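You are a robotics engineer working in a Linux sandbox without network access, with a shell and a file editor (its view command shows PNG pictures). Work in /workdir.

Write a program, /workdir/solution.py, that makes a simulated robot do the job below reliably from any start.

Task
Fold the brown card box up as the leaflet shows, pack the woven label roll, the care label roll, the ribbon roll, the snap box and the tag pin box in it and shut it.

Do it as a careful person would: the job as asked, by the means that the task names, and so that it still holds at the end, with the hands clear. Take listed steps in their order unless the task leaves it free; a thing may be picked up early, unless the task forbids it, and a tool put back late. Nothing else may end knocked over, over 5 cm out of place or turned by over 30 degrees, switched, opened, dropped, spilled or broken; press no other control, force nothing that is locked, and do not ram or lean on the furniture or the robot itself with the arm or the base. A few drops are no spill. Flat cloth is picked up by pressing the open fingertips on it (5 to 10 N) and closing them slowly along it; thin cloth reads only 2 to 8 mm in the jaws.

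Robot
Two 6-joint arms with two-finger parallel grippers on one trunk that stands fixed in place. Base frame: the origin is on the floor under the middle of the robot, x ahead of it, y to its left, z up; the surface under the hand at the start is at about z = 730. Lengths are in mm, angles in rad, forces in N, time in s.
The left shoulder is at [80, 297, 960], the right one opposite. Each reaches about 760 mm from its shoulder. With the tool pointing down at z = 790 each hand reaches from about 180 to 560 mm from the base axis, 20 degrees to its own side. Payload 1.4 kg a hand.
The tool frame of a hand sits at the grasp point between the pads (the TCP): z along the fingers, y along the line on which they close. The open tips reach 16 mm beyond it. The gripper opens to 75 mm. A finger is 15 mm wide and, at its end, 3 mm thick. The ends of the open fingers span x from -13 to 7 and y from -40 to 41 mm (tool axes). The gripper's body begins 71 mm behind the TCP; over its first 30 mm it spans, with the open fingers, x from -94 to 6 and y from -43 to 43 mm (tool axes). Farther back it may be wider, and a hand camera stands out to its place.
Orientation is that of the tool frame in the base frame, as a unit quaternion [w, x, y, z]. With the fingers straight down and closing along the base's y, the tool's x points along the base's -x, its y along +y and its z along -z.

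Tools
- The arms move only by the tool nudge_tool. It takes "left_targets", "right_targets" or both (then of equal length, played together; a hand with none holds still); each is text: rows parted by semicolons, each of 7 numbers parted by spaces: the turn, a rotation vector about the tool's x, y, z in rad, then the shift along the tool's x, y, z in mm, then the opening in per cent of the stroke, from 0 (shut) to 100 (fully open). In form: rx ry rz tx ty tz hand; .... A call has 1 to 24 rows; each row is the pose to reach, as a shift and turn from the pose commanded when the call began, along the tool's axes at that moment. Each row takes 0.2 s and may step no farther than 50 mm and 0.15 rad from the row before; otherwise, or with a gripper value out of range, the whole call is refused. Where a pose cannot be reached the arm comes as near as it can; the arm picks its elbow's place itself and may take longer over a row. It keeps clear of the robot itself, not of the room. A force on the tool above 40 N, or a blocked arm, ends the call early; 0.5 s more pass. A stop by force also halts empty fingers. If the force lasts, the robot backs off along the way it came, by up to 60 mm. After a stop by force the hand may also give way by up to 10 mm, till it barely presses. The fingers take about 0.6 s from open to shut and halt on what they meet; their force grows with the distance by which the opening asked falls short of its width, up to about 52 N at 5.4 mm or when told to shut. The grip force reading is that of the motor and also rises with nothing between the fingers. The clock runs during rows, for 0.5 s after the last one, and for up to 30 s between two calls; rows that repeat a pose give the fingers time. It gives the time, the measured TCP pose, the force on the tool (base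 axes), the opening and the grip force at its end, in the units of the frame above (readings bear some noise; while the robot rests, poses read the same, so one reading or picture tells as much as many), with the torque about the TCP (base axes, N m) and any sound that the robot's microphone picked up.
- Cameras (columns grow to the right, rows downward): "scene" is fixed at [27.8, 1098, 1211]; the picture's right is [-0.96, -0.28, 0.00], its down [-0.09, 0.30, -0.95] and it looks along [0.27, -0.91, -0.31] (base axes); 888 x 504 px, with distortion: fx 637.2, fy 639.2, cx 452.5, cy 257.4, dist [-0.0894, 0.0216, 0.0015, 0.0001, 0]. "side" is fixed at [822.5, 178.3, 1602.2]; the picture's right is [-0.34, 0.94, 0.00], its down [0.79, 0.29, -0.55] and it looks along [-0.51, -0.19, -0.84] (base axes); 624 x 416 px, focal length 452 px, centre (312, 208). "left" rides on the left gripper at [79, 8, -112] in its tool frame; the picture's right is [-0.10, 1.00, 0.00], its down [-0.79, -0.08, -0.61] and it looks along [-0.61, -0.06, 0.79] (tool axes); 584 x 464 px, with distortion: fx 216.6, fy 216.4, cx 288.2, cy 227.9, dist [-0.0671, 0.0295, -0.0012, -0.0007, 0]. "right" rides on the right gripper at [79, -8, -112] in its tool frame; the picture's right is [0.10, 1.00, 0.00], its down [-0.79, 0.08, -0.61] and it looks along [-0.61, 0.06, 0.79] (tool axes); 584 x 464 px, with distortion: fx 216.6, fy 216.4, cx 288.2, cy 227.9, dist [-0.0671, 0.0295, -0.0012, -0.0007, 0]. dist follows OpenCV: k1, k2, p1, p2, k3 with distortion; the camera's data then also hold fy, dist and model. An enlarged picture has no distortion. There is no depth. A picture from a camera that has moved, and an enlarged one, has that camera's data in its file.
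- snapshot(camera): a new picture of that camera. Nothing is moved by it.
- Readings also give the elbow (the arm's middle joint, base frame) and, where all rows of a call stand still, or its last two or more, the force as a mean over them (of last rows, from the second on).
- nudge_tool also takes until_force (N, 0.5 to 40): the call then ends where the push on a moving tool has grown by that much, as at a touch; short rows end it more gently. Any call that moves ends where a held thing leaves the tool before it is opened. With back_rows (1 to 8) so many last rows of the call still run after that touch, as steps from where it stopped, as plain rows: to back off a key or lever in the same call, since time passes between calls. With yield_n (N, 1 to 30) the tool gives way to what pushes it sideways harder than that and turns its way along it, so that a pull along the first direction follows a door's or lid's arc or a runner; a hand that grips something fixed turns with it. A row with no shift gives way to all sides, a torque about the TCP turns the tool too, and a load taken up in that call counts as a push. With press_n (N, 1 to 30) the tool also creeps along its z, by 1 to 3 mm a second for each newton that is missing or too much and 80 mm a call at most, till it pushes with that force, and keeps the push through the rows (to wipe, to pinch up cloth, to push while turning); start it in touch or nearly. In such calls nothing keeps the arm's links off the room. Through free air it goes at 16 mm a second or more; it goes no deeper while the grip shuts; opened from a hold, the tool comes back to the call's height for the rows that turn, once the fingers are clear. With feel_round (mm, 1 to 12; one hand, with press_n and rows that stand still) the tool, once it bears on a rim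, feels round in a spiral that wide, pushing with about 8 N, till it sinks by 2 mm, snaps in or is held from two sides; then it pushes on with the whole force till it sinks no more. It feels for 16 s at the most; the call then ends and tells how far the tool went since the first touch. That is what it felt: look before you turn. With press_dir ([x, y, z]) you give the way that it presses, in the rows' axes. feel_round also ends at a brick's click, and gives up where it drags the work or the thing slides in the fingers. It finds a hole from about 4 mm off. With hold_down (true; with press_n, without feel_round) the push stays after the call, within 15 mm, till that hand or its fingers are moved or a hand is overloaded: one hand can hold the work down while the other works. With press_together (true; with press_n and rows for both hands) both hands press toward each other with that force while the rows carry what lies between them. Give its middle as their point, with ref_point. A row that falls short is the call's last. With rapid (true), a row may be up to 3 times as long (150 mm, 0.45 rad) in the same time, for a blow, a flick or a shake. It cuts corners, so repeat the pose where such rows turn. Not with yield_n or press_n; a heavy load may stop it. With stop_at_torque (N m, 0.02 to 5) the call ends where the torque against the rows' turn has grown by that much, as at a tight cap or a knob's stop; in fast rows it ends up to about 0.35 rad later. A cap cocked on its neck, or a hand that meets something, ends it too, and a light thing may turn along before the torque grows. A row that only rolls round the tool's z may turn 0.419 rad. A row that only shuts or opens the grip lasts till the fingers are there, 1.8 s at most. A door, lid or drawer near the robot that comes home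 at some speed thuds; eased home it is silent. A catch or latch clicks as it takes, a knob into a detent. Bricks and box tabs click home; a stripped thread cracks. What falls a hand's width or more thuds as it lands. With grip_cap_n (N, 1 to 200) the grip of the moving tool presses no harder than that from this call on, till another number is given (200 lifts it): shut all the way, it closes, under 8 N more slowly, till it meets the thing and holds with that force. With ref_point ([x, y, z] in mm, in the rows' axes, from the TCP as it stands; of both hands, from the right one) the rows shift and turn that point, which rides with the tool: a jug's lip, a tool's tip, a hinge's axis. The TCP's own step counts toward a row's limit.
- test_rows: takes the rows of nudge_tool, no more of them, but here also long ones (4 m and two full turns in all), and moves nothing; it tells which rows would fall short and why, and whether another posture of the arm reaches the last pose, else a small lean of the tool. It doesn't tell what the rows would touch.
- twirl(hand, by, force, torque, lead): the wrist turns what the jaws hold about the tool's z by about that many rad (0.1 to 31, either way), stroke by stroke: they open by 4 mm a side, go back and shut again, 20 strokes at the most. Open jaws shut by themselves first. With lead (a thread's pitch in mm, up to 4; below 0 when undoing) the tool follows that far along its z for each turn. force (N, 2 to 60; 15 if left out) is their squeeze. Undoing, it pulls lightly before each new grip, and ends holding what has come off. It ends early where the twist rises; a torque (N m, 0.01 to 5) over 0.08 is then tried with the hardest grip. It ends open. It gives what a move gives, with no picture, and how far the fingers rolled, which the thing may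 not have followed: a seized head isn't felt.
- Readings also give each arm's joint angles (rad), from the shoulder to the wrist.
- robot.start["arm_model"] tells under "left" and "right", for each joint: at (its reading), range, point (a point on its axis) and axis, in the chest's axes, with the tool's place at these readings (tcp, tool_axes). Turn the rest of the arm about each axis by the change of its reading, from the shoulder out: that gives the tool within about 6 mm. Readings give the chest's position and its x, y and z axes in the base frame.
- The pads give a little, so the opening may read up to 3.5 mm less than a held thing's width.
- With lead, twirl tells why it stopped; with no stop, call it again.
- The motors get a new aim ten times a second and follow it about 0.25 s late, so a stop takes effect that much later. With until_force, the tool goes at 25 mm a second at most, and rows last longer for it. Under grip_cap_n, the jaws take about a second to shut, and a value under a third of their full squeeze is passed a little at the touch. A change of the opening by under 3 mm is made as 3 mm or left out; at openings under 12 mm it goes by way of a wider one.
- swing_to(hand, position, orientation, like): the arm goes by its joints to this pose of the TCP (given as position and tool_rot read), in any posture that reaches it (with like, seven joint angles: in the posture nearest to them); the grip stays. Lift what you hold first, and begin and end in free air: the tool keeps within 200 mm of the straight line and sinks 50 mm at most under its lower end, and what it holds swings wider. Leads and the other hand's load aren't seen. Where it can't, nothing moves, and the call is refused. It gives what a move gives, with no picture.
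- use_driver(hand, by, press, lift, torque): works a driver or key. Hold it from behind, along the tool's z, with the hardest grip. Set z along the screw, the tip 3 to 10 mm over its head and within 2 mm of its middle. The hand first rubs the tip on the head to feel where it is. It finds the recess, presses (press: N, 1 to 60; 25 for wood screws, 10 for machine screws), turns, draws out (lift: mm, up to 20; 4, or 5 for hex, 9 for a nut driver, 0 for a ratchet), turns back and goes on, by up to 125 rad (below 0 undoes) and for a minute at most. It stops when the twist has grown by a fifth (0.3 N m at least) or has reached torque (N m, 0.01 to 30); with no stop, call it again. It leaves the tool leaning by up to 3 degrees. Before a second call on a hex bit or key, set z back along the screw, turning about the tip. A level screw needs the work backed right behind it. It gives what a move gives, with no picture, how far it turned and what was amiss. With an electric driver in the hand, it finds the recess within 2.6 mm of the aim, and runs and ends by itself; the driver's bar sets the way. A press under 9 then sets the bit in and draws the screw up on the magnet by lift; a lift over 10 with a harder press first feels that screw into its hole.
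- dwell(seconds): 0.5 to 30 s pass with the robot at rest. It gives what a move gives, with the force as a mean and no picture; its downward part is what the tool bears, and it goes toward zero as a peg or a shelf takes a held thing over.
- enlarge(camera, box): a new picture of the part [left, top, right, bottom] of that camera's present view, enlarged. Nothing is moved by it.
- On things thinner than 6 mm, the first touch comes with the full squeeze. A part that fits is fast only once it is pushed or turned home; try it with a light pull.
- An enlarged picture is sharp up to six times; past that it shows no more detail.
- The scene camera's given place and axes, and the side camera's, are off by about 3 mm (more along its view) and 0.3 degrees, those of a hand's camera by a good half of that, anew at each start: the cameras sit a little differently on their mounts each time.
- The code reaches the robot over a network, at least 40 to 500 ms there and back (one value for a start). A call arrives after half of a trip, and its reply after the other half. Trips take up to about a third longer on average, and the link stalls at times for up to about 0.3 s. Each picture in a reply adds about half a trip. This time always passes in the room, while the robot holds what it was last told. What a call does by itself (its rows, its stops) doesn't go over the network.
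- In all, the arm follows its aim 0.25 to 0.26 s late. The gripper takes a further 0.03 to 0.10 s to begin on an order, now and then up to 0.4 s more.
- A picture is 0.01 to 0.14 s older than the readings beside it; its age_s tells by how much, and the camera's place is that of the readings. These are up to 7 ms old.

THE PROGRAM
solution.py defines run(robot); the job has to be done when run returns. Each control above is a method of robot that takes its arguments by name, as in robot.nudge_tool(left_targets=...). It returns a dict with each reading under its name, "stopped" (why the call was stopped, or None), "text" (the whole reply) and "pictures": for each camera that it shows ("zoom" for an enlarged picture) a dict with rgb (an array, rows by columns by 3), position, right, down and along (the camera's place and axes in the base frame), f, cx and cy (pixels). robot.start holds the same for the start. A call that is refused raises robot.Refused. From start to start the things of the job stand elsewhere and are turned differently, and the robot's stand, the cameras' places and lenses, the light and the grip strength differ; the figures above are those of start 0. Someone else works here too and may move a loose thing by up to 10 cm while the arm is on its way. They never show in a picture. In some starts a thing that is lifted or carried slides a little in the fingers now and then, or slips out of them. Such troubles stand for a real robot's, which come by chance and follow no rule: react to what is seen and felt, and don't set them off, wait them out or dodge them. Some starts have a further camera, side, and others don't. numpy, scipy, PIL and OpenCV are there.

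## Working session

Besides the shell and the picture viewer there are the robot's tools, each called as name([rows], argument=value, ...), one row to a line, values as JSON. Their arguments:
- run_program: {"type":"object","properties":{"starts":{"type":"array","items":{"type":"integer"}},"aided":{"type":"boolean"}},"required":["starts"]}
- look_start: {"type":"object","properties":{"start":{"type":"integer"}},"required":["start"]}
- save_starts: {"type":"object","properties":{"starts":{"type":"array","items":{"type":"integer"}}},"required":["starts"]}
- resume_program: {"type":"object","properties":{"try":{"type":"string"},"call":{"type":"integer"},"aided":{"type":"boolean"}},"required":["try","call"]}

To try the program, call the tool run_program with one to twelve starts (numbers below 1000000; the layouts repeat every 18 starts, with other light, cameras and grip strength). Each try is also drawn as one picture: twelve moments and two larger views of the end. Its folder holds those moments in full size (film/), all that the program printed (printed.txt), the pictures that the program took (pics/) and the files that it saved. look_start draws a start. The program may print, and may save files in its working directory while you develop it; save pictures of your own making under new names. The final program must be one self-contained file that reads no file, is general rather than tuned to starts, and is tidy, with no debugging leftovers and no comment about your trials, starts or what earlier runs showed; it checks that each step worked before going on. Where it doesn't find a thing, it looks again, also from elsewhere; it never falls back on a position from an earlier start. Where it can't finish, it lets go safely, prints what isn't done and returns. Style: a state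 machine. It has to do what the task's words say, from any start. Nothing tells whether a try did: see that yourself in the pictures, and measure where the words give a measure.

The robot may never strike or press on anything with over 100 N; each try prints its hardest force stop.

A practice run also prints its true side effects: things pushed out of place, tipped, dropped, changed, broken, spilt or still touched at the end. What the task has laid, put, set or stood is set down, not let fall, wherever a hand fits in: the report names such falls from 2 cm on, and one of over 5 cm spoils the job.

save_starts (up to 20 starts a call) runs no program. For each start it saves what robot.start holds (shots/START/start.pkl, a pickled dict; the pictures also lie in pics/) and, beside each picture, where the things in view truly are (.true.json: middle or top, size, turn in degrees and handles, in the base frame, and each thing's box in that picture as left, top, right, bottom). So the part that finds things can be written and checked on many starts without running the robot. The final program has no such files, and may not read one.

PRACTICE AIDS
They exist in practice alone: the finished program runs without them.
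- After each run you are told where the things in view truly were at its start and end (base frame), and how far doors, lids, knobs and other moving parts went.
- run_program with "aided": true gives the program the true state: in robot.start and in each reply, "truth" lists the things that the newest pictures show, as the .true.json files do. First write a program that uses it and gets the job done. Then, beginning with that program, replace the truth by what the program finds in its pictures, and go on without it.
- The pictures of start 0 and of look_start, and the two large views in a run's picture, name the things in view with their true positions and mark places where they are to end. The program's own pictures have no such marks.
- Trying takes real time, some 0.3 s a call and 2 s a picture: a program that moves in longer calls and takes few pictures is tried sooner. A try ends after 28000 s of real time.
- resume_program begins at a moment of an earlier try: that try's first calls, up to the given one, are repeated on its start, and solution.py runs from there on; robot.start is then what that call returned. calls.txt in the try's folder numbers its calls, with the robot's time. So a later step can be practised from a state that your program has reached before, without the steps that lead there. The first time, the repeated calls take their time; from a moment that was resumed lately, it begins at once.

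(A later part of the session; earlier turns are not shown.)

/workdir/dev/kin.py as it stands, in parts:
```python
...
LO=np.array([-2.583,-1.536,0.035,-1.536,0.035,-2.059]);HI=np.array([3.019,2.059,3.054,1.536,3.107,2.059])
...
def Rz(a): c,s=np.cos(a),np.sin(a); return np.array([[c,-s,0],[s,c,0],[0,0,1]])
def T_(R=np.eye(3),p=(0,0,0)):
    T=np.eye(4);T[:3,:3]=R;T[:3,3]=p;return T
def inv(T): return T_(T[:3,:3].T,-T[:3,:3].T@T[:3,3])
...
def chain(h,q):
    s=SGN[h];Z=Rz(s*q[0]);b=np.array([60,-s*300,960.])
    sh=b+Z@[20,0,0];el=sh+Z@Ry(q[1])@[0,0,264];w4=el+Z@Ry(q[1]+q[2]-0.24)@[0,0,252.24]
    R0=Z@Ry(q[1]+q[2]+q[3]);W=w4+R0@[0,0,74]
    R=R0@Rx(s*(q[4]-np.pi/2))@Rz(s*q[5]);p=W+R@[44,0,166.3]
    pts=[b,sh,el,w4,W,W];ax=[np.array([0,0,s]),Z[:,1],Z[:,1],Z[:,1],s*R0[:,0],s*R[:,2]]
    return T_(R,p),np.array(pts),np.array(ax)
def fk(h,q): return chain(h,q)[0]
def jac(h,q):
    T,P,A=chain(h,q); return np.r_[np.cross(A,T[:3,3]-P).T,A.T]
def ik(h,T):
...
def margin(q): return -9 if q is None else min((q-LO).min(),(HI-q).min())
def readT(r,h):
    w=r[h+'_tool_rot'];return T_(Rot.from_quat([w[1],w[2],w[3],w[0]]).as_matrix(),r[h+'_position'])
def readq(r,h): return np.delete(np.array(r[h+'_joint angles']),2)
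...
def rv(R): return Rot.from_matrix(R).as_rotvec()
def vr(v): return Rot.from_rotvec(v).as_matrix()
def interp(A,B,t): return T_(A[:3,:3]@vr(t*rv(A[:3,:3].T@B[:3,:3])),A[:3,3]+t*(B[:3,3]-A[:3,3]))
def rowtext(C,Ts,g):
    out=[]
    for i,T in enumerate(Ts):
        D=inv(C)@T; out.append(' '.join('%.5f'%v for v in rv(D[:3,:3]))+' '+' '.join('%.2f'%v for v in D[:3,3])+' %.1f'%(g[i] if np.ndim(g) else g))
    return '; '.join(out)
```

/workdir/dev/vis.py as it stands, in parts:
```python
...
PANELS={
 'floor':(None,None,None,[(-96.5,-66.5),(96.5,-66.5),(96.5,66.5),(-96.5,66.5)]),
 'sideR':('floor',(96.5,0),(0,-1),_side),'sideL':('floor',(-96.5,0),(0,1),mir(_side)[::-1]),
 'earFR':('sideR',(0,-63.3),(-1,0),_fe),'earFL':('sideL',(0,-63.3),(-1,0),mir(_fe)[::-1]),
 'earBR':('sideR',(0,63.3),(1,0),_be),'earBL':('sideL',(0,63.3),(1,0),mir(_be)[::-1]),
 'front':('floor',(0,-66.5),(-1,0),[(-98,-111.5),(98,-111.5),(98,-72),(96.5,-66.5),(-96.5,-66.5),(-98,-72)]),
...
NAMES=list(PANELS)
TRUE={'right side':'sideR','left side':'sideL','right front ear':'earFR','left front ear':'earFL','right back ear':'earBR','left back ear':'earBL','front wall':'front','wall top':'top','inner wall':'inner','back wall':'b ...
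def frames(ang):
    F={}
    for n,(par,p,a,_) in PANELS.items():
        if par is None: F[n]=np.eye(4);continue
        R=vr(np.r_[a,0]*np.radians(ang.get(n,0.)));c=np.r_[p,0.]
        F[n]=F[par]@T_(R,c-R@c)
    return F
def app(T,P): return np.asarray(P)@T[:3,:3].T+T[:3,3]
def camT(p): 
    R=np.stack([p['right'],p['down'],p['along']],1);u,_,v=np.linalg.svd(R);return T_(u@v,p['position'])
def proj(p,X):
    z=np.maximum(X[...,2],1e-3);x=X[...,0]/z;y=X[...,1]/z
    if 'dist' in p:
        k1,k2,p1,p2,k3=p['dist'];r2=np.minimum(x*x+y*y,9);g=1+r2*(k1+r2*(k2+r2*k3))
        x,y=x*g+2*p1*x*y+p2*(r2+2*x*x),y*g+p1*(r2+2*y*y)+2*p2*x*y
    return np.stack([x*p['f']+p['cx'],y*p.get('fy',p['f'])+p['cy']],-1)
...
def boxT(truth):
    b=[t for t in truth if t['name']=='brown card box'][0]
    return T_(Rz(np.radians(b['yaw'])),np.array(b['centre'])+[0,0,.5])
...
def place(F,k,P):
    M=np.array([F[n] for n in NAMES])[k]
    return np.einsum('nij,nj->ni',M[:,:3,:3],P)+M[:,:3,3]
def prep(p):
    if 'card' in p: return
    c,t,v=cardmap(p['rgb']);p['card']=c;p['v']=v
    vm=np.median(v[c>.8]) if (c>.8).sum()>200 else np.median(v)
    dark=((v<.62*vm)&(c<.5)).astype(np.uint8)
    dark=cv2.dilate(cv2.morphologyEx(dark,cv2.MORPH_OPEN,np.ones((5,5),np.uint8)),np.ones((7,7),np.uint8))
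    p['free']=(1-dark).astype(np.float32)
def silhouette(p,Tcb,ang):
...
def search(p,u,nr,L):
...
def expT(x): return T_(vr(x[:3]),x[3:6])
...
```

View /workdir/v/a.png

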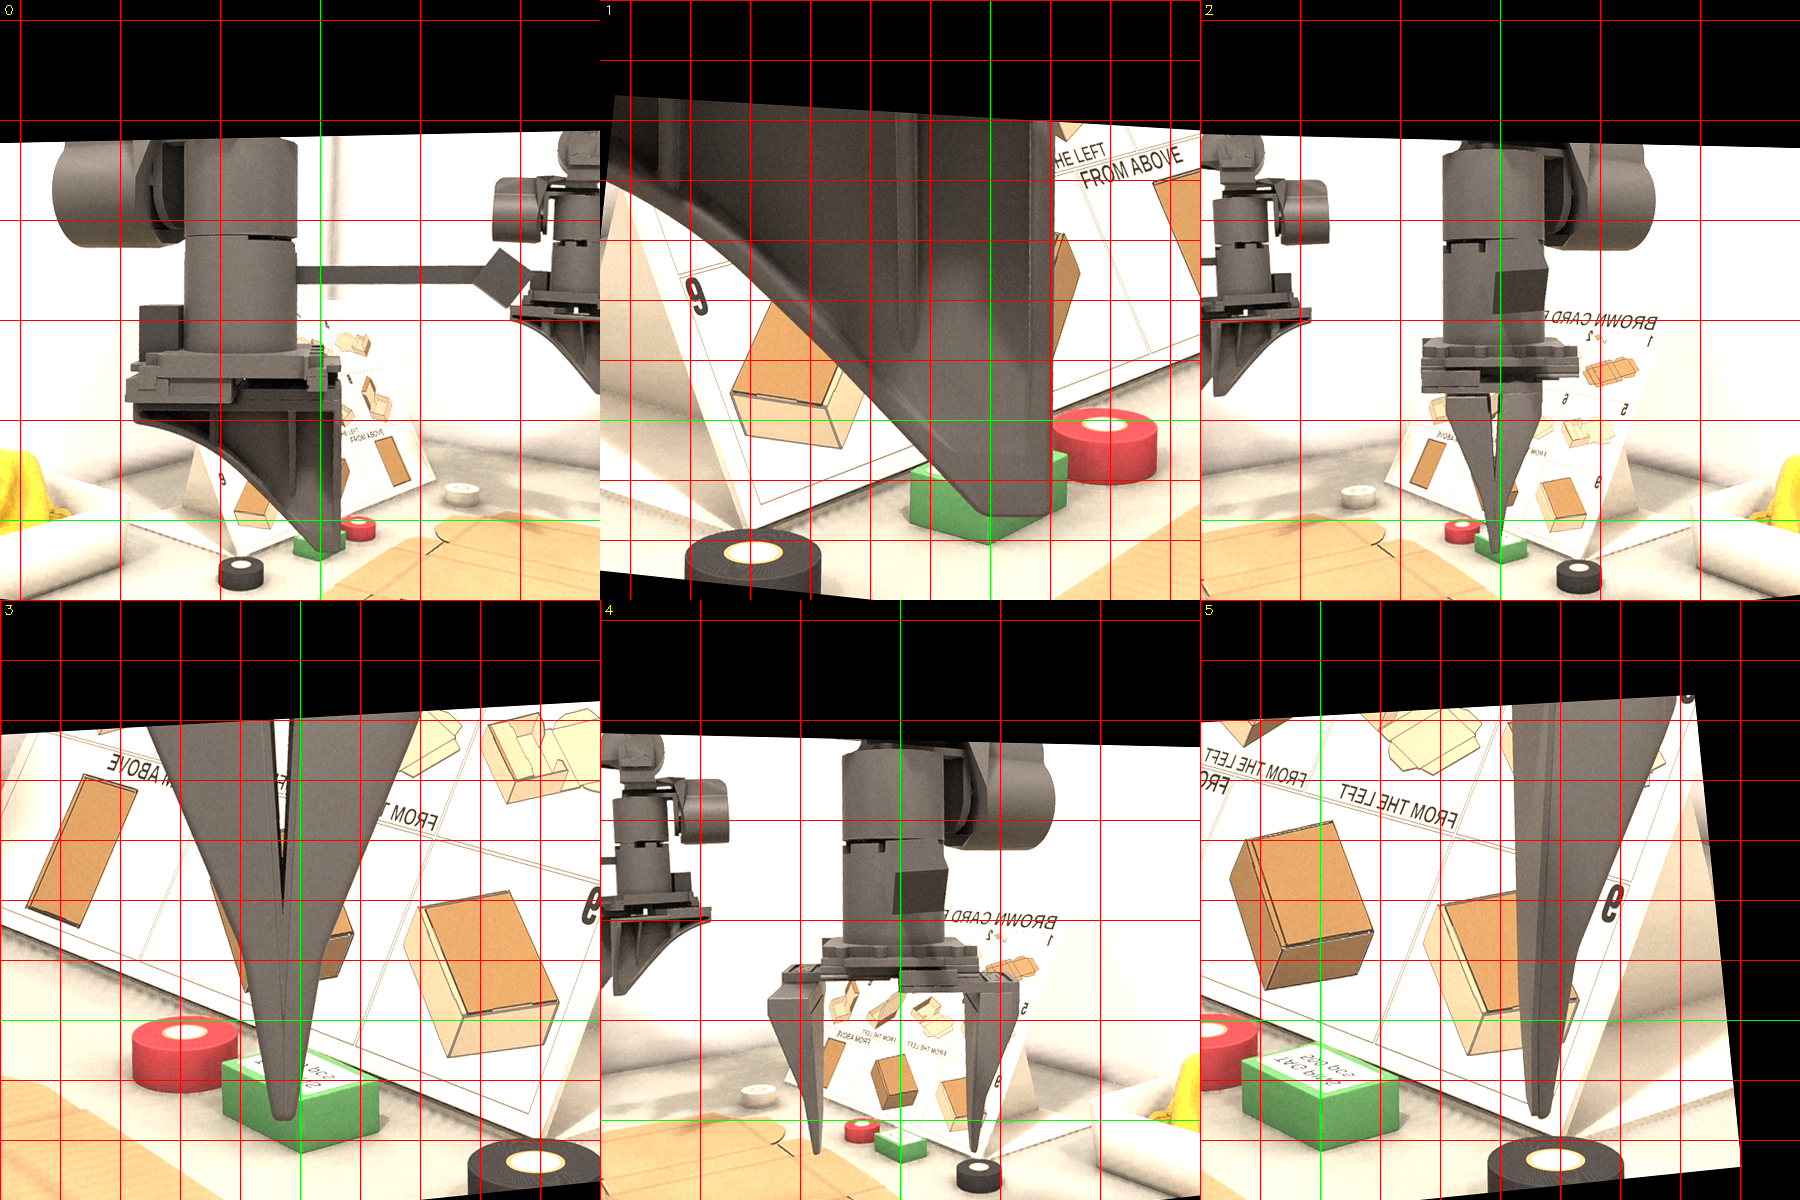

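```bash
cd /workdir
cat > /tmp/k.py <<'E'
import pickle,sys;sys.path.insert(0,'dev')
from kin import *
np.set_printoptions(precision=2,suppress=True,linewidth=200)
L=pickle.load(open('runs/004_start2/log.pkl','rb'))
for hh in ['left','right']:
  E=[];Tq=[]
  for h,tag,T,r in L:
    if h==hh and (tag.startswith('hy') or (h=='right' and tag in('dw','rnd'))):
        q=ik(h,readT(r,h));e=ik(h,T)-q
        tau=jac(h,q).T@np.r_[np.array(r.get(h+'_mean force',r[h+'_contact_force']))/1000,r[h+'_ft_torque']]
        E.append(e);Tq.append(tau)
  E=np.array(E);Tq=np.array(Tq)
  for j in range(6):
    s=np.polyfit(E[:,j],Tq[:,j],1);print(hh,j,s,np.std(Tq[:,j]-np.polyval(s,E[:,j])).round(2),Tq[:,j].std().round(2))
prev=None
for h,tag,T,r in L:
    if h=='right' and tag=='rnd':
        q=ik(h,readT(r,h));qc=ik(h,T)
        Tt,P,A=chain(h,q)
        if prev is not None: print((qc-prev),np.round(1000*(qc-q)).astype(int),int(np.hypot(*(P[4]-P[0])[:2])))
        prev=qc
E
python3 /tmp/k.py
```

```text
left 0 [-17.36   0.  ] 0.16 0.17
left 1 [-4.58 -0.07] 0.26 0.27
left 2 [-48.72   0.22] 0.36 0.47
left 3 [0.07 0.08] 0.3 0.3
left 4 [-0.59 -0.  ] 0.09 0.09
left 5 [-2.77 -0.01] 0.04 0.05
right 0 [-12.35  -0.05] 0.21 0.22
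right 1 [ 4.5  -0.03] 0.39 0.39
right 2 [-39.13   0.25] 0.52 0.78
right 3 [12.49  0.13] 0.54 0.57
right 4 [-1.31  0.01] 0.1 0.11
right 5 [-2.84 -0.02] 0.08 0.09
[-0.08 -0.16  0.33 -0.39 -0.57 -1.57] [ -3 -16  10  10 -24 -34] 337
[ 0.06  0.08 -0.12 -0.42  0.31  1.62] [ 10  17 -20  -7  27  40] 386
[ 0.34  0.4  -0.65  0.63  0.52  0.16] [  3  23 -27  59  46  20] 472
[-0.58  0.24 -0.42  0.45 -0.84 -2.17] [ -7  23 -20  44 -21 -50] 497
[ 0.66 -0.11  0.17 -0.06  0.89  2.4 ] [  3  29 -27  53  28  54] 479
[ 0.13 -0.39  0.78 -0.99 -0.23 -0.62] [ 12 -37  17 -20 -14 -17] 418
[-0.37  0.72 -1.4   1.1  -0.09  0.14] [ -1 -31  65 -16 -16  13] 531
[-0.18 -0.77  1.54 -1.45 -0.06 -1.48] [-10 -38  20 -42 -31 -46] 411
[ 0.16  0.58 -1.17  1.31  0.18  1.63] [  9  35 -42  38 -20  25] 509
[ 0.12 -1.02  1.77 -1.32 -0.64 -1.4 ] [  9 -27  17 -22 -32 -34] 266
[-0.43  0.23 -0.51  0.18  0.09  0.14] [ -3  21 -17  26  18  18] 370
[ 0.83 -0.12  0.1   0.13  0.34  0.65] [  0  16 -25  38  28  29] 335
[-0.47  0.63 -0.77  0.18 -0.51 -0.29] [ -6  16 -12  46 -37 -21] 491
[-0.01 -0.29  0.29  0.36  0.45  0.64] [ -7 -34  18  25  21  31] 414
[ 0.31 -0.05  0.11  0.14 -0.09 -1.06] [  7 -29   6  20 -12 -28] 379
[-0.45  0.32 -0.54 -0.13  0.26  0.19] [ -8  15  -5 -12  19  14] 481
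[ 0.04 -0.38  0.88  0.15  0.29  1.31] [ -1 -29  12  12  11  41] 303
[ 0.2   0.07 -0.43 -0.05 -0.65 -0.33] [  5  15 -25   4 -35 -18] 388
[-0.07  0.28 -0.41  0.33  0.39  0.1 ] [ -8  21 -27  42  35  15] 444
[-0.17 -0.16  0.39 -0.87 -0.12 -0.28] [ -5 -40  29 -63 -23 -19] 443
[ 0.13  0.02 -0.04  0.38  0.13  0.24] [  3 -10 -17  19  17  14] 421
[-0.18  0.1  -0.24  0.17  0.1  -1.5 ] [ -8  18 -15   7  20 -42] 450
[ 0.23 -0.   -0.1   0.16 -0.13  1.59] [  4 -23  23  -4 -15  26] 458
[ 0.19  0.17 -0.38  0.34 -0.07  0.12] [  0  24 -29  45 -14  17] 478
```

```bash
cd /workdir; cat > dev/core.py <<'E'
import pickle,time
from vis import *
HANDS=('left','right');OTHER={'left':'right','right':'left'}
TABLE=730.0
HINGES=NAMES[1:]
FRICTION=np.array([7,21,19,16,17,13])*1e-3
BIAS=np.array([0,-2,0,2,0,0])*1e-3
STIFF=np.array([80,80,80,10,10,10.])
SAG=np.array([0,8,0,25,25,10])*1e-3
def unit(v): v=np.asarray(v,float); return v/np.linalg.norm(v)
class Belief:
    """Gaussian estimate of arm errors, camera errors, box pose and crease angles."""
    def __init__(s,start):
        blocks=[('stand',[.004,.015,.004,2,2,3],0),('scene',[.005]*3+[3]*3,0),('side',[.005]*3+[3]*3,0),('box',[100,100,1],0),('lift',[.002,.002,.3],0),('ang',[.3]*14,0)]
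        for h in HANDS: blocks+=[('off'+h,[.012,.015,.015,.03,.035,.025],0),('mount'+h,[.003]*3+[1.5]*3,0),('slack'+h,[.002,.002,.002,.005,.005,.005],0)]
        s.ix={};sd=[]
        for n,d,_ in blocks: s.ix[n]=np.arange(len(sd),len(sd)+len(d));sd+=d
        s.sd0=np.array(sd,float);s.x=np.zeros(len(sd));s.P=np.diag(s.sd0**2)
        s.mount={h:inv(readT(start,h))@camT(start['pictures'][h]) for h in HANDS}
        s.seen={h:None for h in HANDS}
    def reset(s,i,val,sd):
        i=np.atleast_1d(i);s.x[i]=val;s.P[i,:]=0;s.P[:,i]=0;s.P[i,i]=np.square(sd)
    def loosen(s,i,sd): i=np.atleast_1d(i);s.P[i,i]+=np.square(sd)
    def ai(s,n): return s.ix['ang'][HINGES.index(n)]
    def setang(s,n,a,sd): s.reset(s.ai(n),a,sd)
    def ang(s,x=None): return dict(zip(HINGES,(s.x if x is None else x)[s.ix['ang']]))
    def box(s,x=None,flat=True):
        x=s.x if x is None else x;b=x[s.ix['box']];T=T_(Rz(b[2]),[b[0],b[1],TABLE+1.5])
        if flat: return T
        l=x[s.ix['lift']];return T@T_(vr([l[0],l[1],0]),[0,0,l[2]])
    def stand(s,x): P=T_(p=[60,0,960]);return P@expT(x[s.ix['stand']])@inv(P)
    def dq(s,h,q,x,slack):
        T,P,A=chain(h,q);c=(P[4]+T[:3,3])/2
        return x[s.ix['off'+h]]+SAG*(np.cross(c-P,[0,0,-1.])*A).sum(1)/300+(x[s.ix['slack'+h]] if slack else 0)
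    def hand(s,h,q,x=None,slack=False):
        x=s.x if x is None else x
        return s.stand(x)@fk(h,q+s.dq(h,q,x,slack))
    def motor(s,h,T):
        q=ik(h,inv(s.stand(s.x))@T)
        return None if q is None else q-s.dq(h,q,s.x,False)
    def cam(s,p,x=None):
        x=s.x if x is None else x;c=p['camera']
        if c in HANDS: return s.hand(c,p['q'],x,True)@s.mount[c]@expT(x[s.ix['mount'+c]])
        return camT(p)@expT(x[s.ix[c]])
    def take(s,p,c):
        p=dict(p);p['camera']=c
        if c in HANDS:
            p['q']=ik(c,camT(p)@inv(s.mount[c]))
            if s.seen[c] is None or np.abs(p['q']-s.seen[c]).max()>.004:
                i=s.ix['slack'+c];s.reset(i,0,s.sd0[i])
            s.seen[c]=p['q']
        return p
    def view(s,p,x=None): return inv(s.cam(p,x))@s.box(x,False)
    def jacobian(s,p,x,k,P,n):
        V=s.view(p,x);ang=s.ang(x);F=frames(ang);Xb=place(F,k,P);X=app(V,Xb);u=proj(p,X)
        G=np.stack([((proj(p,X+.05*e)-u)*n).sum(1)/.05 for e in np.eye(3)],1)
        J=np.zeros((len(k),len(x)));c=p['camera'];Vi=inv(V);Gt=np.c_[np.cross(X,G),G]
        for b in ['box','lift']+(['stand','off'+c,'mount'+c,'slack'+c] if c in HANDS else [c]):
            for i in s.ix[b]:
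                y=x.copy();y[i]+=1e-5;D=s.view(p,y)@Vi
                J[:,i]=Gt@np.r_[D[2,1],D[0,2],D[1,0],D[:3,3]]/1e-5
        Gb=G@V[:3,:3]
        for j,nm in enumerate(HINGES):
            m=np.isin(k,MOVES[nm])
            if m.any():
                _,pt,ax,_=PANELS[nm];a=F[nm][:3,:3]@np.r_[ax,0];o=app(F[nm],[*pt,0])
                J[m,s.ix['ang'][j]]=(np.cross(a,Xb[m]-o)*Gb[m]).sum(1)*np.pi/180
        return u,J
    def fit(s,pics,Ls=(30,20,13,8,5,4,3),x0=None,commit=True):
        for p in pics: prep(p)
        x=(s.x if x0 is None else x0).copy();I0=np.linalg.inv(s.P);A=I0;good=tot=0
        for L in Ls:
            obs=[];tot=0
            for p in pics:
                k,P,u,nr,wt=silhouette(p,s.view(p,x),s.ang(x))
                if len(k)<6: continue
                d,ok,vis=search(p,u,nr,L);tot+=vis.sum()
                if ok.sum()>3: obs.append((p,k[ok],P[ok],nr[ok],(u+nr*d[:,None])[ok],wt[ok]))
            for it in range(2):
                A=I0.copy();g=I0@(x-s.x);good=0
                for p,k,P,n,tg,wt in obs:
                    u,J=s.jacobian(p,x,k,P,n);r=((u-tg)*n).sum(1);r0=r.copy();dx=np.zeros(len(x))
                    sc=max(.8,L/(2.5+2*it));w=wt/(1+(r/sc)**2)**2/(sc*sc*4)
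                    A+=J.T@(J*w[:,None]);g+=J.T@(w*r);good+=(np.abs(r)<1.5).sum()
                x=x-np.linalg.solve(A,g)
        if commit: s.x=x;P=np.linalg.inv(A);s.P=(P+P.T)/2
        return good/max(tot,1),good,x
def _moves():
    M={}
    for n in NAMES:
        a=n
        while a!='floor': M.setdefault(a,[]).append(NAMES.index(n));a=PANELS[a][0]
    return M
MOVES=_moves()

class Short(Exception): pass
class Rig:
    def __init__(s,robot,state=None):
        s.robot=robot;s.r=robot.start;s.log=[]
        if state is None:
            s.B=Belief(robot.start);s.cmd={h:readT(s.r,h) for h in HANDS};s.grip={h:100. for h in HANDS}
            s.sgn={h:np.zeros(6) for h in HANDS};s.des={h:s.q(h) for h in HANDS};s.push={h:np.zeros(3) for h in HANDS};s.n=0
        else: s.__dict__.update(state)
    def save(s,name):
        pickle.dump({k:v for k,v in s.__dict__.items() if k not in('robot','r','log')},open(name+'.pkl','wb'));print('SAVED',name,'call',s.n)
    def call(s,f,**k):
        s.n+=1;r=getattr(s.robot,f)(**k)
        if 'left_position' in r: s.r=r
        return r
    def q(s,h):
        q=ik(h,readT(s.r,h));q0=readq(s.r,h)
        return q if q is not None and np.abs(q-q0).max()<.004 else q0
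    def pose(s,h): return s.B.hand(h,s.q(h))
    def aim(s,h): return s.B.hand(h,s.des[h])
    def pic(s,c): return s.B.take(s.call('snapshot',camera=c)['pictures'][c],c)
    def zoom(s,c,box): return s.B.take(s.call('enlarge',camera=c,box=[int(v) for v in box])['pictures']['zoom'],c)
    def send(s,poses,grips,**kw):
        n=len(next(iter(poses.values())));rows={h:[] for h in poses};gs={h:[] for h in poses};prev={h:s.cmd[h] for h in poses}
        for i in range(n):
            m=1
            for h in poses:
                D=inv(prev[h])@poses[h][i];m=max(m,int(np.ceil(max(np.linalg.norm(D[:3,3])/49,np.linalg.norm(rv(D[:3,:3]))/.147))))
            for h in poses:
                rows[h]+=[interp(prev[h],poses[h][i],(j+1)/m) for j in range(m)];gs[h]+=[grips[h][i]]*m;prev[h]=poses[h][i]
        n=len(next(iter(rows.values())));nc=-(-n//24);cut=[round(n*i/nc) for i in range(nc+1)]
        for a,b in zip(cut,cut[1:]):
            r=s.call('nudge_tool',**{h+'_targets':rowtext(s.cmd[h],rows[h][a:b],gs[h][a:b]) for h in rows},**kw)
            for h in rows: s.cmd[h]=rows[h][b-1];s.grip[h]=gs[h][b-1]
            odd=[l for l in r['text'].split('\n') if not l.startswith(('left_','right_','t:','chest','left joints','right joints'))]
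            if odd: print('   !',s.n,odd)
            if r['stopped'] or any('out of reach' in k for k in r): raise Short(str(odd))
        return r
    def command(s,h,q,push):
        qc=q+FRICTION*s.sgn[h]+BIAS+jac(h,q)[:3].T@push/1000/STIFF
        return fk(h,np.clip(qc,LO+.002,HI-.002))
    def play(s,paths,hold=0,**kw):
        """paths: hand -> list of (motor angles, push, grip)"""
        n=max(len(p) for p in paths.values())+hold;poses={};grips={}
        for h,p in paths.items():
            p=p+[p[-1]]*(n-len(p));poses[h]=[];grips[h]=[];prev=s.des[h]
            for q,f,g in p:
                s.sgn[h]=np.clip(s.sgn[h]+(q-prev)/.003,-1,1);prev=q
                poses[h].append(s.command(h,q,f));grips[h].append(g)
            s.des[h]=prev;s.push[h]=f
        return s.send(poses,grips,**kw)
    def line(s,h,way,speed=150,turn=.6):
        """way: list of T or (T,push[,grip]); straight legs"""
        out=[];A=s.aim(h);f0=s.push[h];g=s.grip[h]
        for w in way:
            w=w if isinstance(w,tuple) else (w,)
            T=w[0];f=np.array(w[1],float) if len(w)>1 and w[1] is not None else np.zeros(3);g=w[2] if len(w)>2 else g
            D=inv(A)@T;n=int(max(1,np.ceil(max(np.linalg.norm(D[:3,3])/speed*5,np.linalg.norm(rv(D[:3,:3]))/turn*5,np.linalg.norm(f-f0)/3)-1e-6)))
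            for i in range(n):
                q=s.B.motor(h,interp(A,T,(i+1)/n))
                if margin(q)<0: raise Short('%s unreachable %s %s'%(h,T[:3,3].round(),q))
                out.append((q,f0+(f-f0)*(i+1)/n,g))
            A=T;f0=f
        return out
    def move(s,h,way,speed=150,turn=.6,hold=0,**kw): return s.play({h:s.line(h,way,speed,turn)},hold,**kw)
    def joints(s,h,T,grip=None):
        q1=s.B.motor(h,T);q0=s.des[h]
        if margin(q1)<0: raise Short('%s unreachable %s %s'%(h,T[:3,3].round(),q1))
        D=inv(fk(h,q0))@fk(h,q1)
        n=int(np.ceil(max(1,np.abs(q1-q0).max()/.12,np.linalg.norm(D[:3,3])/40,np.linalg.norm(rv(D[:3,:3]))/.12)))
        return [(q0+(q1-q0)*(i+1)/n,np.zeros(3),s.grip[h] if grip is None else grip) for i in range(n)]
    def settle(s,h,tol=1.5,tries=3):
        extra=np.zeros(6)
        for i in range(tries):
            q=s.q(h);e=s.des[h]-q;err=np.linalg.norm(jac(h,q)[:3]@e)
            if err<tol: break
            sg=np.clip(e/.003,-1,1);extra=np.where(sg*s.sgn[h]>.5,extra+.8*e,0);s.sgn[h]=sg
            s.send({h:[s.command(h,s.des[h]+extra,s.push[h])]*2},{h:[s.grip[h]]*2})
        return np.linalg.norm((s.aim(h)-s.pose(h))[:3,3])
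def tool(tip,z,x):
    """pose with the fingertips at tip, pointing along z, tool x nearest to x"""
    z=unit(z);x=unit(np.asarray(x,float)-z*(z@np.asarray(x,float)));return T_(np.stack([x,np.cross(z,x),z],1),np.asarray(tip,float)-16*z)
def tip(T): return T[:3,3]+16*T[:3,2]
def truth(r):
    o={}
    for t in r.get('truth') or []:
        n=t['name']
        if n[15:] in TRUE: o[TRUE[n[15:]]]=t['now']
        elif n=='brown card box': o['box']=t['centre']+[t['yaw'],t['tilt']]
    return o
def initbox(g):
    T=boxT(g.robot.start['truth']);g.B.reset(g.B.ix['box'],[T[0,3],T[1,3],np.arctan2(T[1,0],T[0,0])],[3,3,.02])
E
cat > solution.py <<'E'
import sys;sys.path.insert(0,'/workdir/dev')
from core import *
np.set_printoptions(precision=1,suppress=True,linewidth=200)
def run(robot):
    g=Rig(robot);B=g.B;initbox(g)
    for c in ('scene','left','right'): print(c,B.fit([B.take(robot.start['pictures'][c],c)])[:2])
    g.play({'right':g.joints('right',tool([300,-330,900],[0,0,-1],[-1,0,0]),0)})
    h='left'
    for p,z,x in [([380,120,850],[0,0,-1],[-1,0,0]),([440,60,820],[.3,-.4,-1],[-1,.6,0]),([400,0,800],[.4,0,-1],[-.5,1,0]),([400,80,790],[0,-.5,-1],[-1,-.3,0])]:
        g.play({h:g.joints(h,tool(p,z,x),0)},hold=1)
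        e0=tip(g.pose(h))-tip(g.aim(h));print('err',e0,'settled %.1f'%g.settle(h))
        T0=g.pose(h);pc=g.pic(h);q=B.fit([pc]);print(q[:2],'moved',tip(B.hand(h,g.q(h),slack=True))-tip(T0),B.x[B.ix['offleft']]*1000,B.x[B.ix['stand']]*[1e3,1e3,1e3,1,1,1])
    log=[]
    for z,x in [([0,0,-1],[-1,0.6,0]),([.5,-.4,-1],[-1,.6,0]),([-.3,-.5,-1],[-1,0,0])]:
        g.move(h,[tool([400,60,765],z,x)]);g.move(h,[tool([400,60,738],z,x)],speed=40,hold=1)
        print('above',tip(g.pose(h))-tip(g.aim(h)))
        T=tool([400,60,733],z,x)
        for f in ([0,0,-3],[0,0,-6],[0,0,-12],[0,0,-20],[6,0,-20],[0,6,-20],[0,0,-6],[0,0,0]):
            g.move(h,[(T,f)],hold=3);r=g.r
            qc=ik(h,g.cmd[h]);q=g.q(h);log.append((qc,q,r))
            print(f,'tip',tip(g.pose(h)),'dq',1000*(qc-q),'F',r.get('left_mean force'),r['left_ft_torque'])
            if f[2] in(-3,-20) and f[0]==f[1]==0:
                i=B.ix['slackleft'];pc=g.pic(h);x0,P0=B.x.copy(),B.P.copy();B.loosen(i,[.01]*6);q=B.fit([pc]);print('    seen',q[:2],tip(B.hand(h,g.q(h),slack=True)),B.x[i]*1000);B.x,B.P=x0,P0
        g.move(h,[tool([400,60,770],z,x)])
    pickle.dump(log,open('log.pkl','wb'))
E
```

```text
(no output)
```

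run_program(starts=[2], aided=true)

```text
start 2: the program ran to its end; ended at 78 s after 57 calls; force stops 0; side effects: none; picture: runs/006_start2/film.png
truly, at the start (base frame, mm): brown card box middle [383.0, 56.0, 731.0], turned 179.0 degrees; woven label roll middle [649.0, -163.0, 739.0], turned -44.0 degrees; brown card box inside top [383.0, 54.0, 733.0], turned 179.0 degrees; care label roll middle [672.0, -25.0, 740.0], turned 43.0 degrees; ribbon roll middle [595.0, 93.0, 738.0], turned 7.0 degrees; snap box middle [587.0, 339.0, 740.0], turned -136.0 degrees; tag pin box middle [645.0, 163.0, 740.0], turned 81.0 degrees; brown card box right lid wing middle [270.0, -117.0, 731.0], turned to 0.0 degrees (shut 90.0, open 0.0); brown card box lid middle [379.0, -117.0, 731.0], turned to -0.0 degrees (shut 90.0, open 0.0); brown card box right back ear middle [262.0, -30.0, 731.0], turned to 0.0 degrees (shut 90.0, open 0.0); brown card box back wall middle [381.0, -33.0, 731.0], turned to -0.0 degrees (shut 90.0, open 0.0); brown card box lid flap middle [377.0, -197.0, 731.0], turned to 0.0 degrees (shut 90.0, open 0.0); brown card box right side middle [264.0, 59.0, 731.0], turned to 0.0 degrees (shut 90.0, open 0.0); brown card box left lid wing middle [487.0, -122.0, 731.0], turned to 0.0 degrees (shut 90.0, open 0.0); brown card box left back ear middle [500.0, -35.0, 731.0], turned to 0.0 degrees (shut 90.0, open 0.0); brown card box right front ear middle [266.0, 151.0, 731.0], turned to -0.0 degrees (shut 90.0, open 0.0)
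truly, at the end (base frame, mm): brown card box middle [384.0, 55.0, 732.0], turned 179.0 degrees; woven label roll middle [649.0, -163.0, 739.0], turned -44.0 degrees; brown card box inside top [384.0, 54.0, 733.0], turned 179.0 degrees; care label roll middle [672.0, -25.0, 740.0], turned 43.0 degrees; ribbon roll middle [595.0, 93.0, 738.0], turned 7.0 degrees; snap box middle [587.0, 339.0, 740.0], turned -136.0 degrees; tag pin box middle [645.0, 163.0, 740.0], turned 81.0 degrees; brown card box front wall middle [386.0, 145.0, 732.0], turned to 0.0 degrees (shut 90.0, open 0.0); brown card box left side middle [503.0, 53.0, 732.0], turned to 0.0 degrees (shut 90.0, open 0.0); brown card box back wall middle [382.0, -34.0, 732.0], turned to 0.0 degrees (shut 90.0, open 0.0); brown card box wall top middle [387.0, 171.0, 732.0], turned to -0.0 degrees (shut 90.0, open 0.0); brown card box left front ear middle [505.0, 144.0, 732.0], turned to 0.0 degrees (shut 90.0, open 0.0); brown card box inner wall middle [387.0, 196.0, 732.0], turned to -0.0 degrees (shut 90.0, open 0.0); brown card box left back ear middle [500.0, -36.0, 732.0], turned to 0.0 degrees (shut 90.0, open 0.0); brown card box right side middle [265.0, 58.0, 732.0], turned to 0.0 degrees (shut 90.0, open 0.0); brown card box right front ear middle [267.0, 150.0, 732.0], turned to 0.0 degrees (shut 90.0, open 0.0)
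truly, parts that move: brown card box right lid wing turns from 90 (shut) to 0 (open) degrees: 0 at the start, 0 to 0 on the way, 0 at the end; brown card box lid turns from 90 (shut) to 0 (open) degrees: -0 at the start, -0 to -0 on the way, -0 at the end; brown card box right back ear turns from 90 (shut) to 0 (open) degrees: 0 at the start, 0 to 0 on the way, 0 at the end; brown card box back wall turns from 90 (shut) to 0 (open) degrees: -0 at the start, -0 to 0.1 on the way, 0 at the end; brown card box lid flap turns from 90 (shut) to 0 (open) degrees: 0 at the start, 0 to 0 on the way, 0 at the end; brown card box right side turns from 90 (shut) to 0 (open) degrees: 0 at the start, 0 to 0 on the way, 0 at the end; brown card box left lid wing turns from 90 (shut) to 0 (open) degrees: 0 at the start, 0 to 0 on the way, 0 at the end; brown card box left back ear turns from 90 (shut) to 0 (open) degrees: 0 at the start, 0 to 0 on the way, 0 at the end
 0] tip [398.6  61.5 733.6] dq [  3.1  24.5  10.  -13.3   4.7 -10.4] F [-2.01, 1.18, 4.6] [-0.01, -0.03, 0.09]
above [-3.7  1.3 -1. ]
[0, 0, -3] tip [396.   61.7 735.7] dq [-4.6 49.5 20.  -3.1 -2.8 10. ] F [-2.48, 1.65, 11.65] [0.12, 0.05, 0.03]
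    seen (np.float64(0.861271676300578), np.int64(149)) [395.5  61.2 736.8] [ 2.4 -4.4  2.8 -1.2  1.3 -0.4]
[0, 0, -6] tip [395.7  62.1 735.1] dq [-2.6 62.5 30.4 22.3  5.8  6.9] F [-2.66, 1.82, 13.81] [0.09, 0.04, -0.01]
[0, 0, -12] tip [395.2  62.6 733.8] dq [-2.8 88.4 47.4 81.2 15.   3.8] F [-3.21, 1.96, 21.66] [0.14, 0.01, -0.01]
[0, 0, -20] tip [389.3  66.5 727.9] dq [ -3.7 118.1  63.1 152.2  26.6  -1.9] F [-2.36, 1.79, 26.08] [0.12, -0.05, -0.01]
    seen (np.float64(0.867816091954023), np.int64(151)) [395.5  61.  736.7] [  1.6 -16.7  -5.3  -9.4  -1.9   1.4]
[6, 0, -20] tip [396.1  64.1 733.4] dq [-18.1 113.1  43.3  47.4  85.1 -13.3] F [-7.36, 1.01, 26.21] [0.11, 0.05, -0.02]
[0, 6, -20] tip [389.3  68.9 726.7] dq [-25.4 125.1  78.6 224.8 102.7 -19.7] F [-2.04, -3.64, 25.19] [-0.05, -0.05, 0.02]
[0, 0, -6] tip [395.5  61.6 735.1] dq [-4.4 62.7 28.5 26.1  3.7  3.5] F [-4.52, 3.65, 18.45] [0.07, -0.01, -0.01]
[0, 0, 0] tip [396.6  61.  736.2] dq [ -2.6  35.4  10.7 -27.9  -3.2   7.9] F [-3.97, 3.14, 13.04] [0.15, 0.07, 0.03]
above [-0.4  1.  -0.3]
[0, 0, -3] tip [400.2  60.5 734.2] dq [ -3.3  41.2  11.9 -24.1  17.8   4.1] F [-0.49, 0.76, 5.07] [0.02, -0.03, -0.02]
    seen (np.float64(0.9852941176470589), np.int64(134)) [399.   59.5 736.3] [ 1.9 -3.2  0.5  4.8 -3.5 -0.1]
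[0, 0, -6] tip [400.3  61.1 733.3] dq [ -2.7  53.2  19.3 -42.5  46.1  -1.6] F [0.34, 0.75, 8.4] [0.07, -0.04, -0.03]
[0, 0, -12] tip [400.3  61.6 731.6] dq [ -2.6  78.6  31.  -76.6 103.6 -13. ] F [1.04, 0.35, 13.92] [0.03, -0.04, -0.03]
[0, 0, -20] tip [400.3  62.2 730.1] dq [  -2.8  115.8   44.3 -121.4  179.8  -30.7] F [-1.91, 1.01, 22.79] [-0.05, -0.14, -0.04]
    seen (np.float64(0.9926470588235294), np.int64(135)) [398.9  59.8 736.1] [  1.1  -9.4   1.6   9.3 -14.9   2.3]
[6, 0, -20] tip [402.2  62.8 730.2] dq [ -17.6   99.3   25.9 -235.2  203.2  -28.3] F [-5.37, 0.6, 22.01] [0.0, 0.0, -0.06]
[0, 6, -20] tip [401.   64.2 729.7] dq [-24.  118.3  56.7 -83.7 254.8 -51.9] F [0.42, -4.83, 22.32] [-0.07, -0.12, -0.05]
[0, 0, -6] tip [399.9  60.7 733.4] dq [ -2.3  52.1  18.7 -42.2  50.8  -0.5] F [-2.37, 1.66, 9.18] [0.03, -0.1, -0.05]
[0, 0, 0] tip [399.6  59.7 735.3] dq [ -1.8  22.5  12.4 -14.   -1.4  10.5] F [0.68, 1.06, 4.28] [0.01, -0.06, -0.01]
```

```bash
cd /workdir; head -22 runs/006_start2/printed.txt | cut -c1-220
```

```text
scene (np.float64(0.9947089947089947), np.int64(188))
left (np.float64(0.9959349593495935), np.int64(245))
right (np.float64(1.008849557522124), np.int64(228))
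err [-4.4  0.4 -2. ] settled 4.6
(np.float64(0.9941176470588236), np.int64(169)) moved [-0.7 -2.2 -0.1] [ 8.5 -0.2 -7.9 16.8 48.8  9.9] [ 1.5 -7.6 -1.5 -0.7 -0.6  0. ]
err [-3.4  2.4 -4.6] settled 0.5
(np.float64(1.0), np.int64(153)) moved [2.7 1.5 0.4] [  5.6   1.  -11.8  18.8  50.5   5.1] [ 1.3 -7.9 -1.3 -0.7 -1.  -0.2]
err [-0.9 -2.8  2.6] settled 1.8
(np.float64(1.0578512396694215), np.int64(128)) moved [ 0.5 -0.2  0.8] [  5.8  -0.7 -10.   18.1  51.3   5.4] [ 0.8 -8.  -1.5 -0.6 -1.1 -0.3]
err [-2.2  3.2 -4.5] settled 1.1
(np.float64(0.9928057553956835), np.int64(138)) moved [-0.6  0.1 -1.3] [  6.2  -0.2 -12.3  20.8  52.    6.7] [ 0.  -6.9 -1.6 -0.6 -0.9 -0.7]
above [-1.   0.8  1.1]
[0, 0, -3] tip [398.8  61.4 733.2] dq [  4.9  41.3  12.  -19.3  11.6 -13.4] F [1.26, -0.47, 6.57] [0.02, -0.01, 0.04]
    seen (np.float64(1.0), np.int64(100)) [399.3  62.2 734.8] [-2.6 -2.4 -2.1  5.  -0.3  1.2]
[0, 0, -6] tip [398.7  61.6 732.7] dq [  4.4  55.3  18.2 -30.9  13.3 -14.5] F [-0.89, 0.64, 8.77] [0.0, 0.03, 0.08]
[0, 0, -12] tip [398.7  61.4 731.6] dq [  4.1  80.2  35.7 -56.6  21.1 -16.3] F [0.3, -0.1, 13.94] [0.0, 0.06, 0.02]
[0, 0, -20] tip [398.3  61.6 730.6] dq [  3.  119.1  50.7 -86.3  28.7 -17.5] F [0.23, -0.39, 22.34] [0.05, 0.05, 0.06]
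    seen (np.float64(1.0), np.int64(100)) [399.4  62.  734.7] [-3.4 -8.  -2.5  7.5 -1.8  0.9]
[6, 0, -20] tip [401.4  63.7 730.6] dq [  -8.6  106.    29.4 -201.8   81.   -30.6] F [-6.12, 1.1, 22.58] [-0.03, 0.11, 0.01]
[0, 6, -20] tip [398.   66.7 729.2] dq [-15.9 125.3  62.6 -10.1 104.  -37.7] F [-0.02, -5.32, 23.27] [-0.07, -0.02, 0.11]
[0, 0, -6] tip [398.8  61.4 732.5] dq [  2.1  52.8  21.8 -33.4   9.3 -12.9] F [-0.24, 0.67, 11.0] [-0.01, 0.01, 0.02]
[0, 0, 0] tip [398.6  61.5 733.6] dq [  3.1  24.5  10.  -13.3   4.7 -10.4] F [-2.01, 1.18, 4.6] [-0.01, -0.03, 0.09]
```

```bash
cd /workdir
cat > dev/xp.py <<'E'
from core import *
np.set_printoptions(precision=1,suppress=True,linewidth=200)
def calib(g):
    B=g.B;initbox(g)
    for c in ('scene','left','right','side'): B.fit([B.take(g.robot.start['pictures'][c],c)])
    c=B.box()[:3,3]
    for h in HANDS:
        s=-SGN[h];o=OTHER[h]
        g.play({o:g.joints(o,tool([300,-s*330,900],[0,0,-1],[-1,0,0]),0)})
        for p,z,x in [([20,s*60,110],[0,0,-1],[-1,0,0]),([60,s*20,80],[.3,-.4*s,-1],[-1,.6*s,0]),([20,-20*s,70],[.4,0,-1],[-.5,s,0])]:
            g.play({h:g.joints(h,tool(c+p,z,x),0)},hold=1);B.fit([g.pic(h)])
    g.play({'right':g.joints('right',tool([300,-330,900],[0,0,-1],[-1,0,0]),0)})
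def bt(g,p,z,x): return g.B.box()@tool(p,z,x)
def bv(g,v): return g.B.box()[:3,:3]@np.asarray(v,float)
def btip(g,h): return app(inv(g.B.box()),tip(g.pose(h)))
def peek(g,tag='',cam='side',at=(0,0,20),w=330,hs=HANDS):
    p=g.robot.start['pictures'].get(cam) if not hasattr(g,'cams') else g.cams[cam]
    X=app(inv(camT(p))@g.B.box(),[at]);u=proj(p,X)[0];r=w/2*p['f']/X[0,2];H,W=p['rgb'].shape[:2]
    z=g.call('enlarge',camera=cam,box=[int(max(0,u[0]-r)),int(max(0,u[1]-r/1.5)),int(min(W-1,u[0]+r)),int(min(H-1,u[1]+r/1.5))])
    t=truth(z);g.k=getattr(g,'k',0)+1
    im=z['pictures']['zoom']['rgb'][...,::-1].copy();cv2.imwrite('k%02d_%s.jpg'%(g.k,tag),cv2.convertScaleAbs(im,alpha=1.15))
    print(g.k,tag,{k:v for k,v in t.items() if k=='box' or abs(v)>1.5},*[(h[0],btip(g,h).round(1).tolist(),g.r[h+'_contact_force']) for h in hs])
    return t
def begin(robot,f=None):
    g=Rig(robot,pickle.load(open(f,'rb')) if f else None)
    if not f: g.cams={c:dict(p) for c,p in robot.start['pictures'].items()}
    g.k=0
    return g
E
cat > solution.py <<'E'
import sys;sys.path.insert(0,'/workdir/dev')
from xp import *
def run(robot):
    g=begin(robot);calib(g);g.save('s0')
    H=lambda z:bt(g,[30,50,z],[-.25,-.6,-1],[1,1,0])
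    P=lambda x,z:bt(g,[x,-25,z],[.15,.15,-1],[1,0,0])
    g.play({'right':g.joints('right',H(40)),'left':g.joints('left',P(-156,40))})
    g.move('right',[H(3),(H(3),[0,0,-10])],speed=60)
    g.move('left',[P(-156,0),(P(-156,0),[0,0,-1])],speed=60)
    g.move('left',[(P(-147.7,-1),[0,0,-1]),(P(-147.7,-1),bv(g,[4,0,-1]))],speed=20,hold=1)
    peek(g,'touch',at=(-90,0,20))
    for a0,a1 in ((0,20),(20,40),(40,60)):
        way=[]
        for a in np.radians(np.arange(a0+5,a1+1,5)):
            way.append((P(-96.5-45.2*np.cos(a)-6,45.2*np.sin(a)-1),bv(g,[4*np.cos(a),0,-2*np.sin(a)])))
        g.move('left',way,speed=30);peek(g,'a%d'%a1,at=(-90,0,20))
    g.move('left',[P(-104,30)],speed=30);peek(g,'a90',at=(-90,0,20))
    g.move('left',[P(-150,50)],speed=60);peek(g,'rel',at=(-90,0,20))
    g.move('left',[P(-150,25),P(-104,30),P(-85,30)],speed=40);peek(g,'a120',at=(-90,0,20))
    g.move('left',[P(-150,50)],speed=60);peek(g,'rel',at=(-90,0,20))
    g.call('dwell',seconds=20);peek(g,'later',at=(-90,0,20))
E
```

```text
(no output)
```

run_program(starts=[2], aided=true)

```text
start 2: the program crashed; ended at 23 s after 15 calls; force stops 0; side effects: none; picture: runs/007_start2/film.png
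truly, at the start (base frame, mm): brown card box middle [383.0, 56.0, 731.0], turned 179.0 degrees; woven label roll middle [649.0, -163.0, 739.0], turned -44.0 degrees; brown card box inside top [383.0, 54.0, 733.0], turned 179.0 degrees; care label roll middle [672.0, -25.0, 740.0], turned 43.0 degrees; ribbon roll middle [595.0, 93.0, 738.0], turned 7.0 degrees; snap box middle [587.0, 339.0, 740.0], turned -136.0 degrees; tag pin box middle [645.0, 163.0, 740.0], turned 81.0 degrees; brown card box right lid wing middle [270.0, -117.0, 731.0], turned to 0.0 degrees (shut 90.0, open 0.0); brown card box lid middle [379.0, -117.0, 731.0], turned to -0.0 degrees (shut 90.0, open 0.0); brown card box right back ear middle [262.0, -30.0, 731.0], turned to 0.0 degrees (shut 90.0, open 0.0); brown card box back wall middle [381.0, -33.0, 731.0], turned to -0.0 degrees (shut 90.0, open 0.0); brown card box lid flap middle [377.0, -197.0, 731.0], turned to 0.0 degrees (shut 90.0, open 0.0); brown card box right side middle [264.0, 59.0, 731.0], turned to 0.0 degrees (shut 90.0, open 0.0); brown card box left lid wing middle [487.0, -122.0, 731.0], turned to 0.0 degrees (shut 90.0, open 0.0); brown card box left back ear middle [500.0, -35.0, 731.0], turned to 0.0 degrees (shut 90.0, open 0.0); brown card box right front ear middle [266.0, 151.0, 731.0], turned to -0.0 degrees (shut 90.0, open 0.0)
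truly, at the end (base frame, mm): brown card box middle [383.0, 56.0, 731.0], turned 179.0 degrees; woven label roll middle [649.0, -163.0, 739.0], turned -44.0 degrees; brown card box inside top [383.0, 54.0, 733.0], turned 179.0 degrees; care label roll middle [672.0, -25.0, 740.0], turned 43.0 degrees; ribbon roll middle [595.0, 93.0, 738.0], turned 7.0 degrees; snap box middle [587.0, 339.0, 740.0], turned -136.0 degrees; tag pin box middle [645.0, 163.0, 740.0], turned 81.0 degrees; small square tray middle [370.0, 460.0, 741.0], turned -90.0 degrees; brown card box inner wall middle [386.0, 197.0, 731.0], turned to 0.0 degrees (shut 90.0, open 0.0); brown card box lid flap middle [377.0, -197.0, 731.0], turned to 0.0 degrees (shut 90.0, open 0.0); brown card box right front ear middle [266.0, 151.0, 731.0], turned to -0.0 degrees (shut 90.0, open 0.0); brown card box wall top middle [386.0, 171.0, 731.0], turned to -0.0 degrees (shut 90.0, open 0.0); brown card box front wall middle [385.0, 145.0, 731.0], turned to -0.0 degrees (shut 90.0, open 0.0); brown card box right lid wing middle [270.0, -117.0, 731.0], turned to 0.0 degrees (shut 90.0, open 0.0); brown card box lid middle [379.0, -117.0, 731.0], turned to -0.0 degrees (shut 90.0, open 0.0); spare label bundle middle [335.0, 572.0, 742.0], turned -84.0 degrees
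truly, parts that move: brown card box right lid wing turns from 90 (shut) to 0 (open) degrees: 0 at the start, 0 to 0 on the way, 0 at the end; brown card box lid turns from 90 (shut) to 0 (open) degrees: -0 at the start, -0 to -0 on the way, -0 at the end; brown card box right back ear turns from 90 (shut) to 0 (open) degrees: 0 at the start, 0 to 0 on the way, 0 at the end; brown card box back wall turns from 90 (shut) to 0 (open) degrees: -0 at the start, -0 to -0 on the way, -0 at the end; brown card box lid flap turns from 90 (shut) to 0 (open) degrees: 0 at the start, 0 to 0 on the way, 0 at the end; brown card box right side turns from 90 (shut) to 0 (open) degrees: 0 at the start, 0 to 0 on the way, 0 at the end; brown card box left lid wing turns from 90 (shut) to 0 (open) degrees: 0 at the start, 0 to 0 on the way, 0 at the end; brown card box left back ear turns from 90 (shut) to 0 (open) degrees: 0 at the start, 0 to 0 on the way, 0 at the end
SAVED s0 call 15
Traceback (most recent call last):
  File "solution.py", line 7, in run
    g.play({'right':g.joints('right',H(40)),'left':g.joints('left',P(-156,40))})
                                                   ~~~~~~~~^^^^^^^^^^^^^^^^^^^
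  File "/workdir/dev/core.py", line 162, in joints
    if margin(q1)<0: raise Short('%s unreachable %s %s'%(h,T[:3,3].round(),q1))
                     ^^^^^^^^^^^^^^^^^^^^^^^^^^^^^^^^^^^^^^^^^^^^^^^^^^^^^^^^^^
core.Short: left unreachable [544.  82. 787.] None
```

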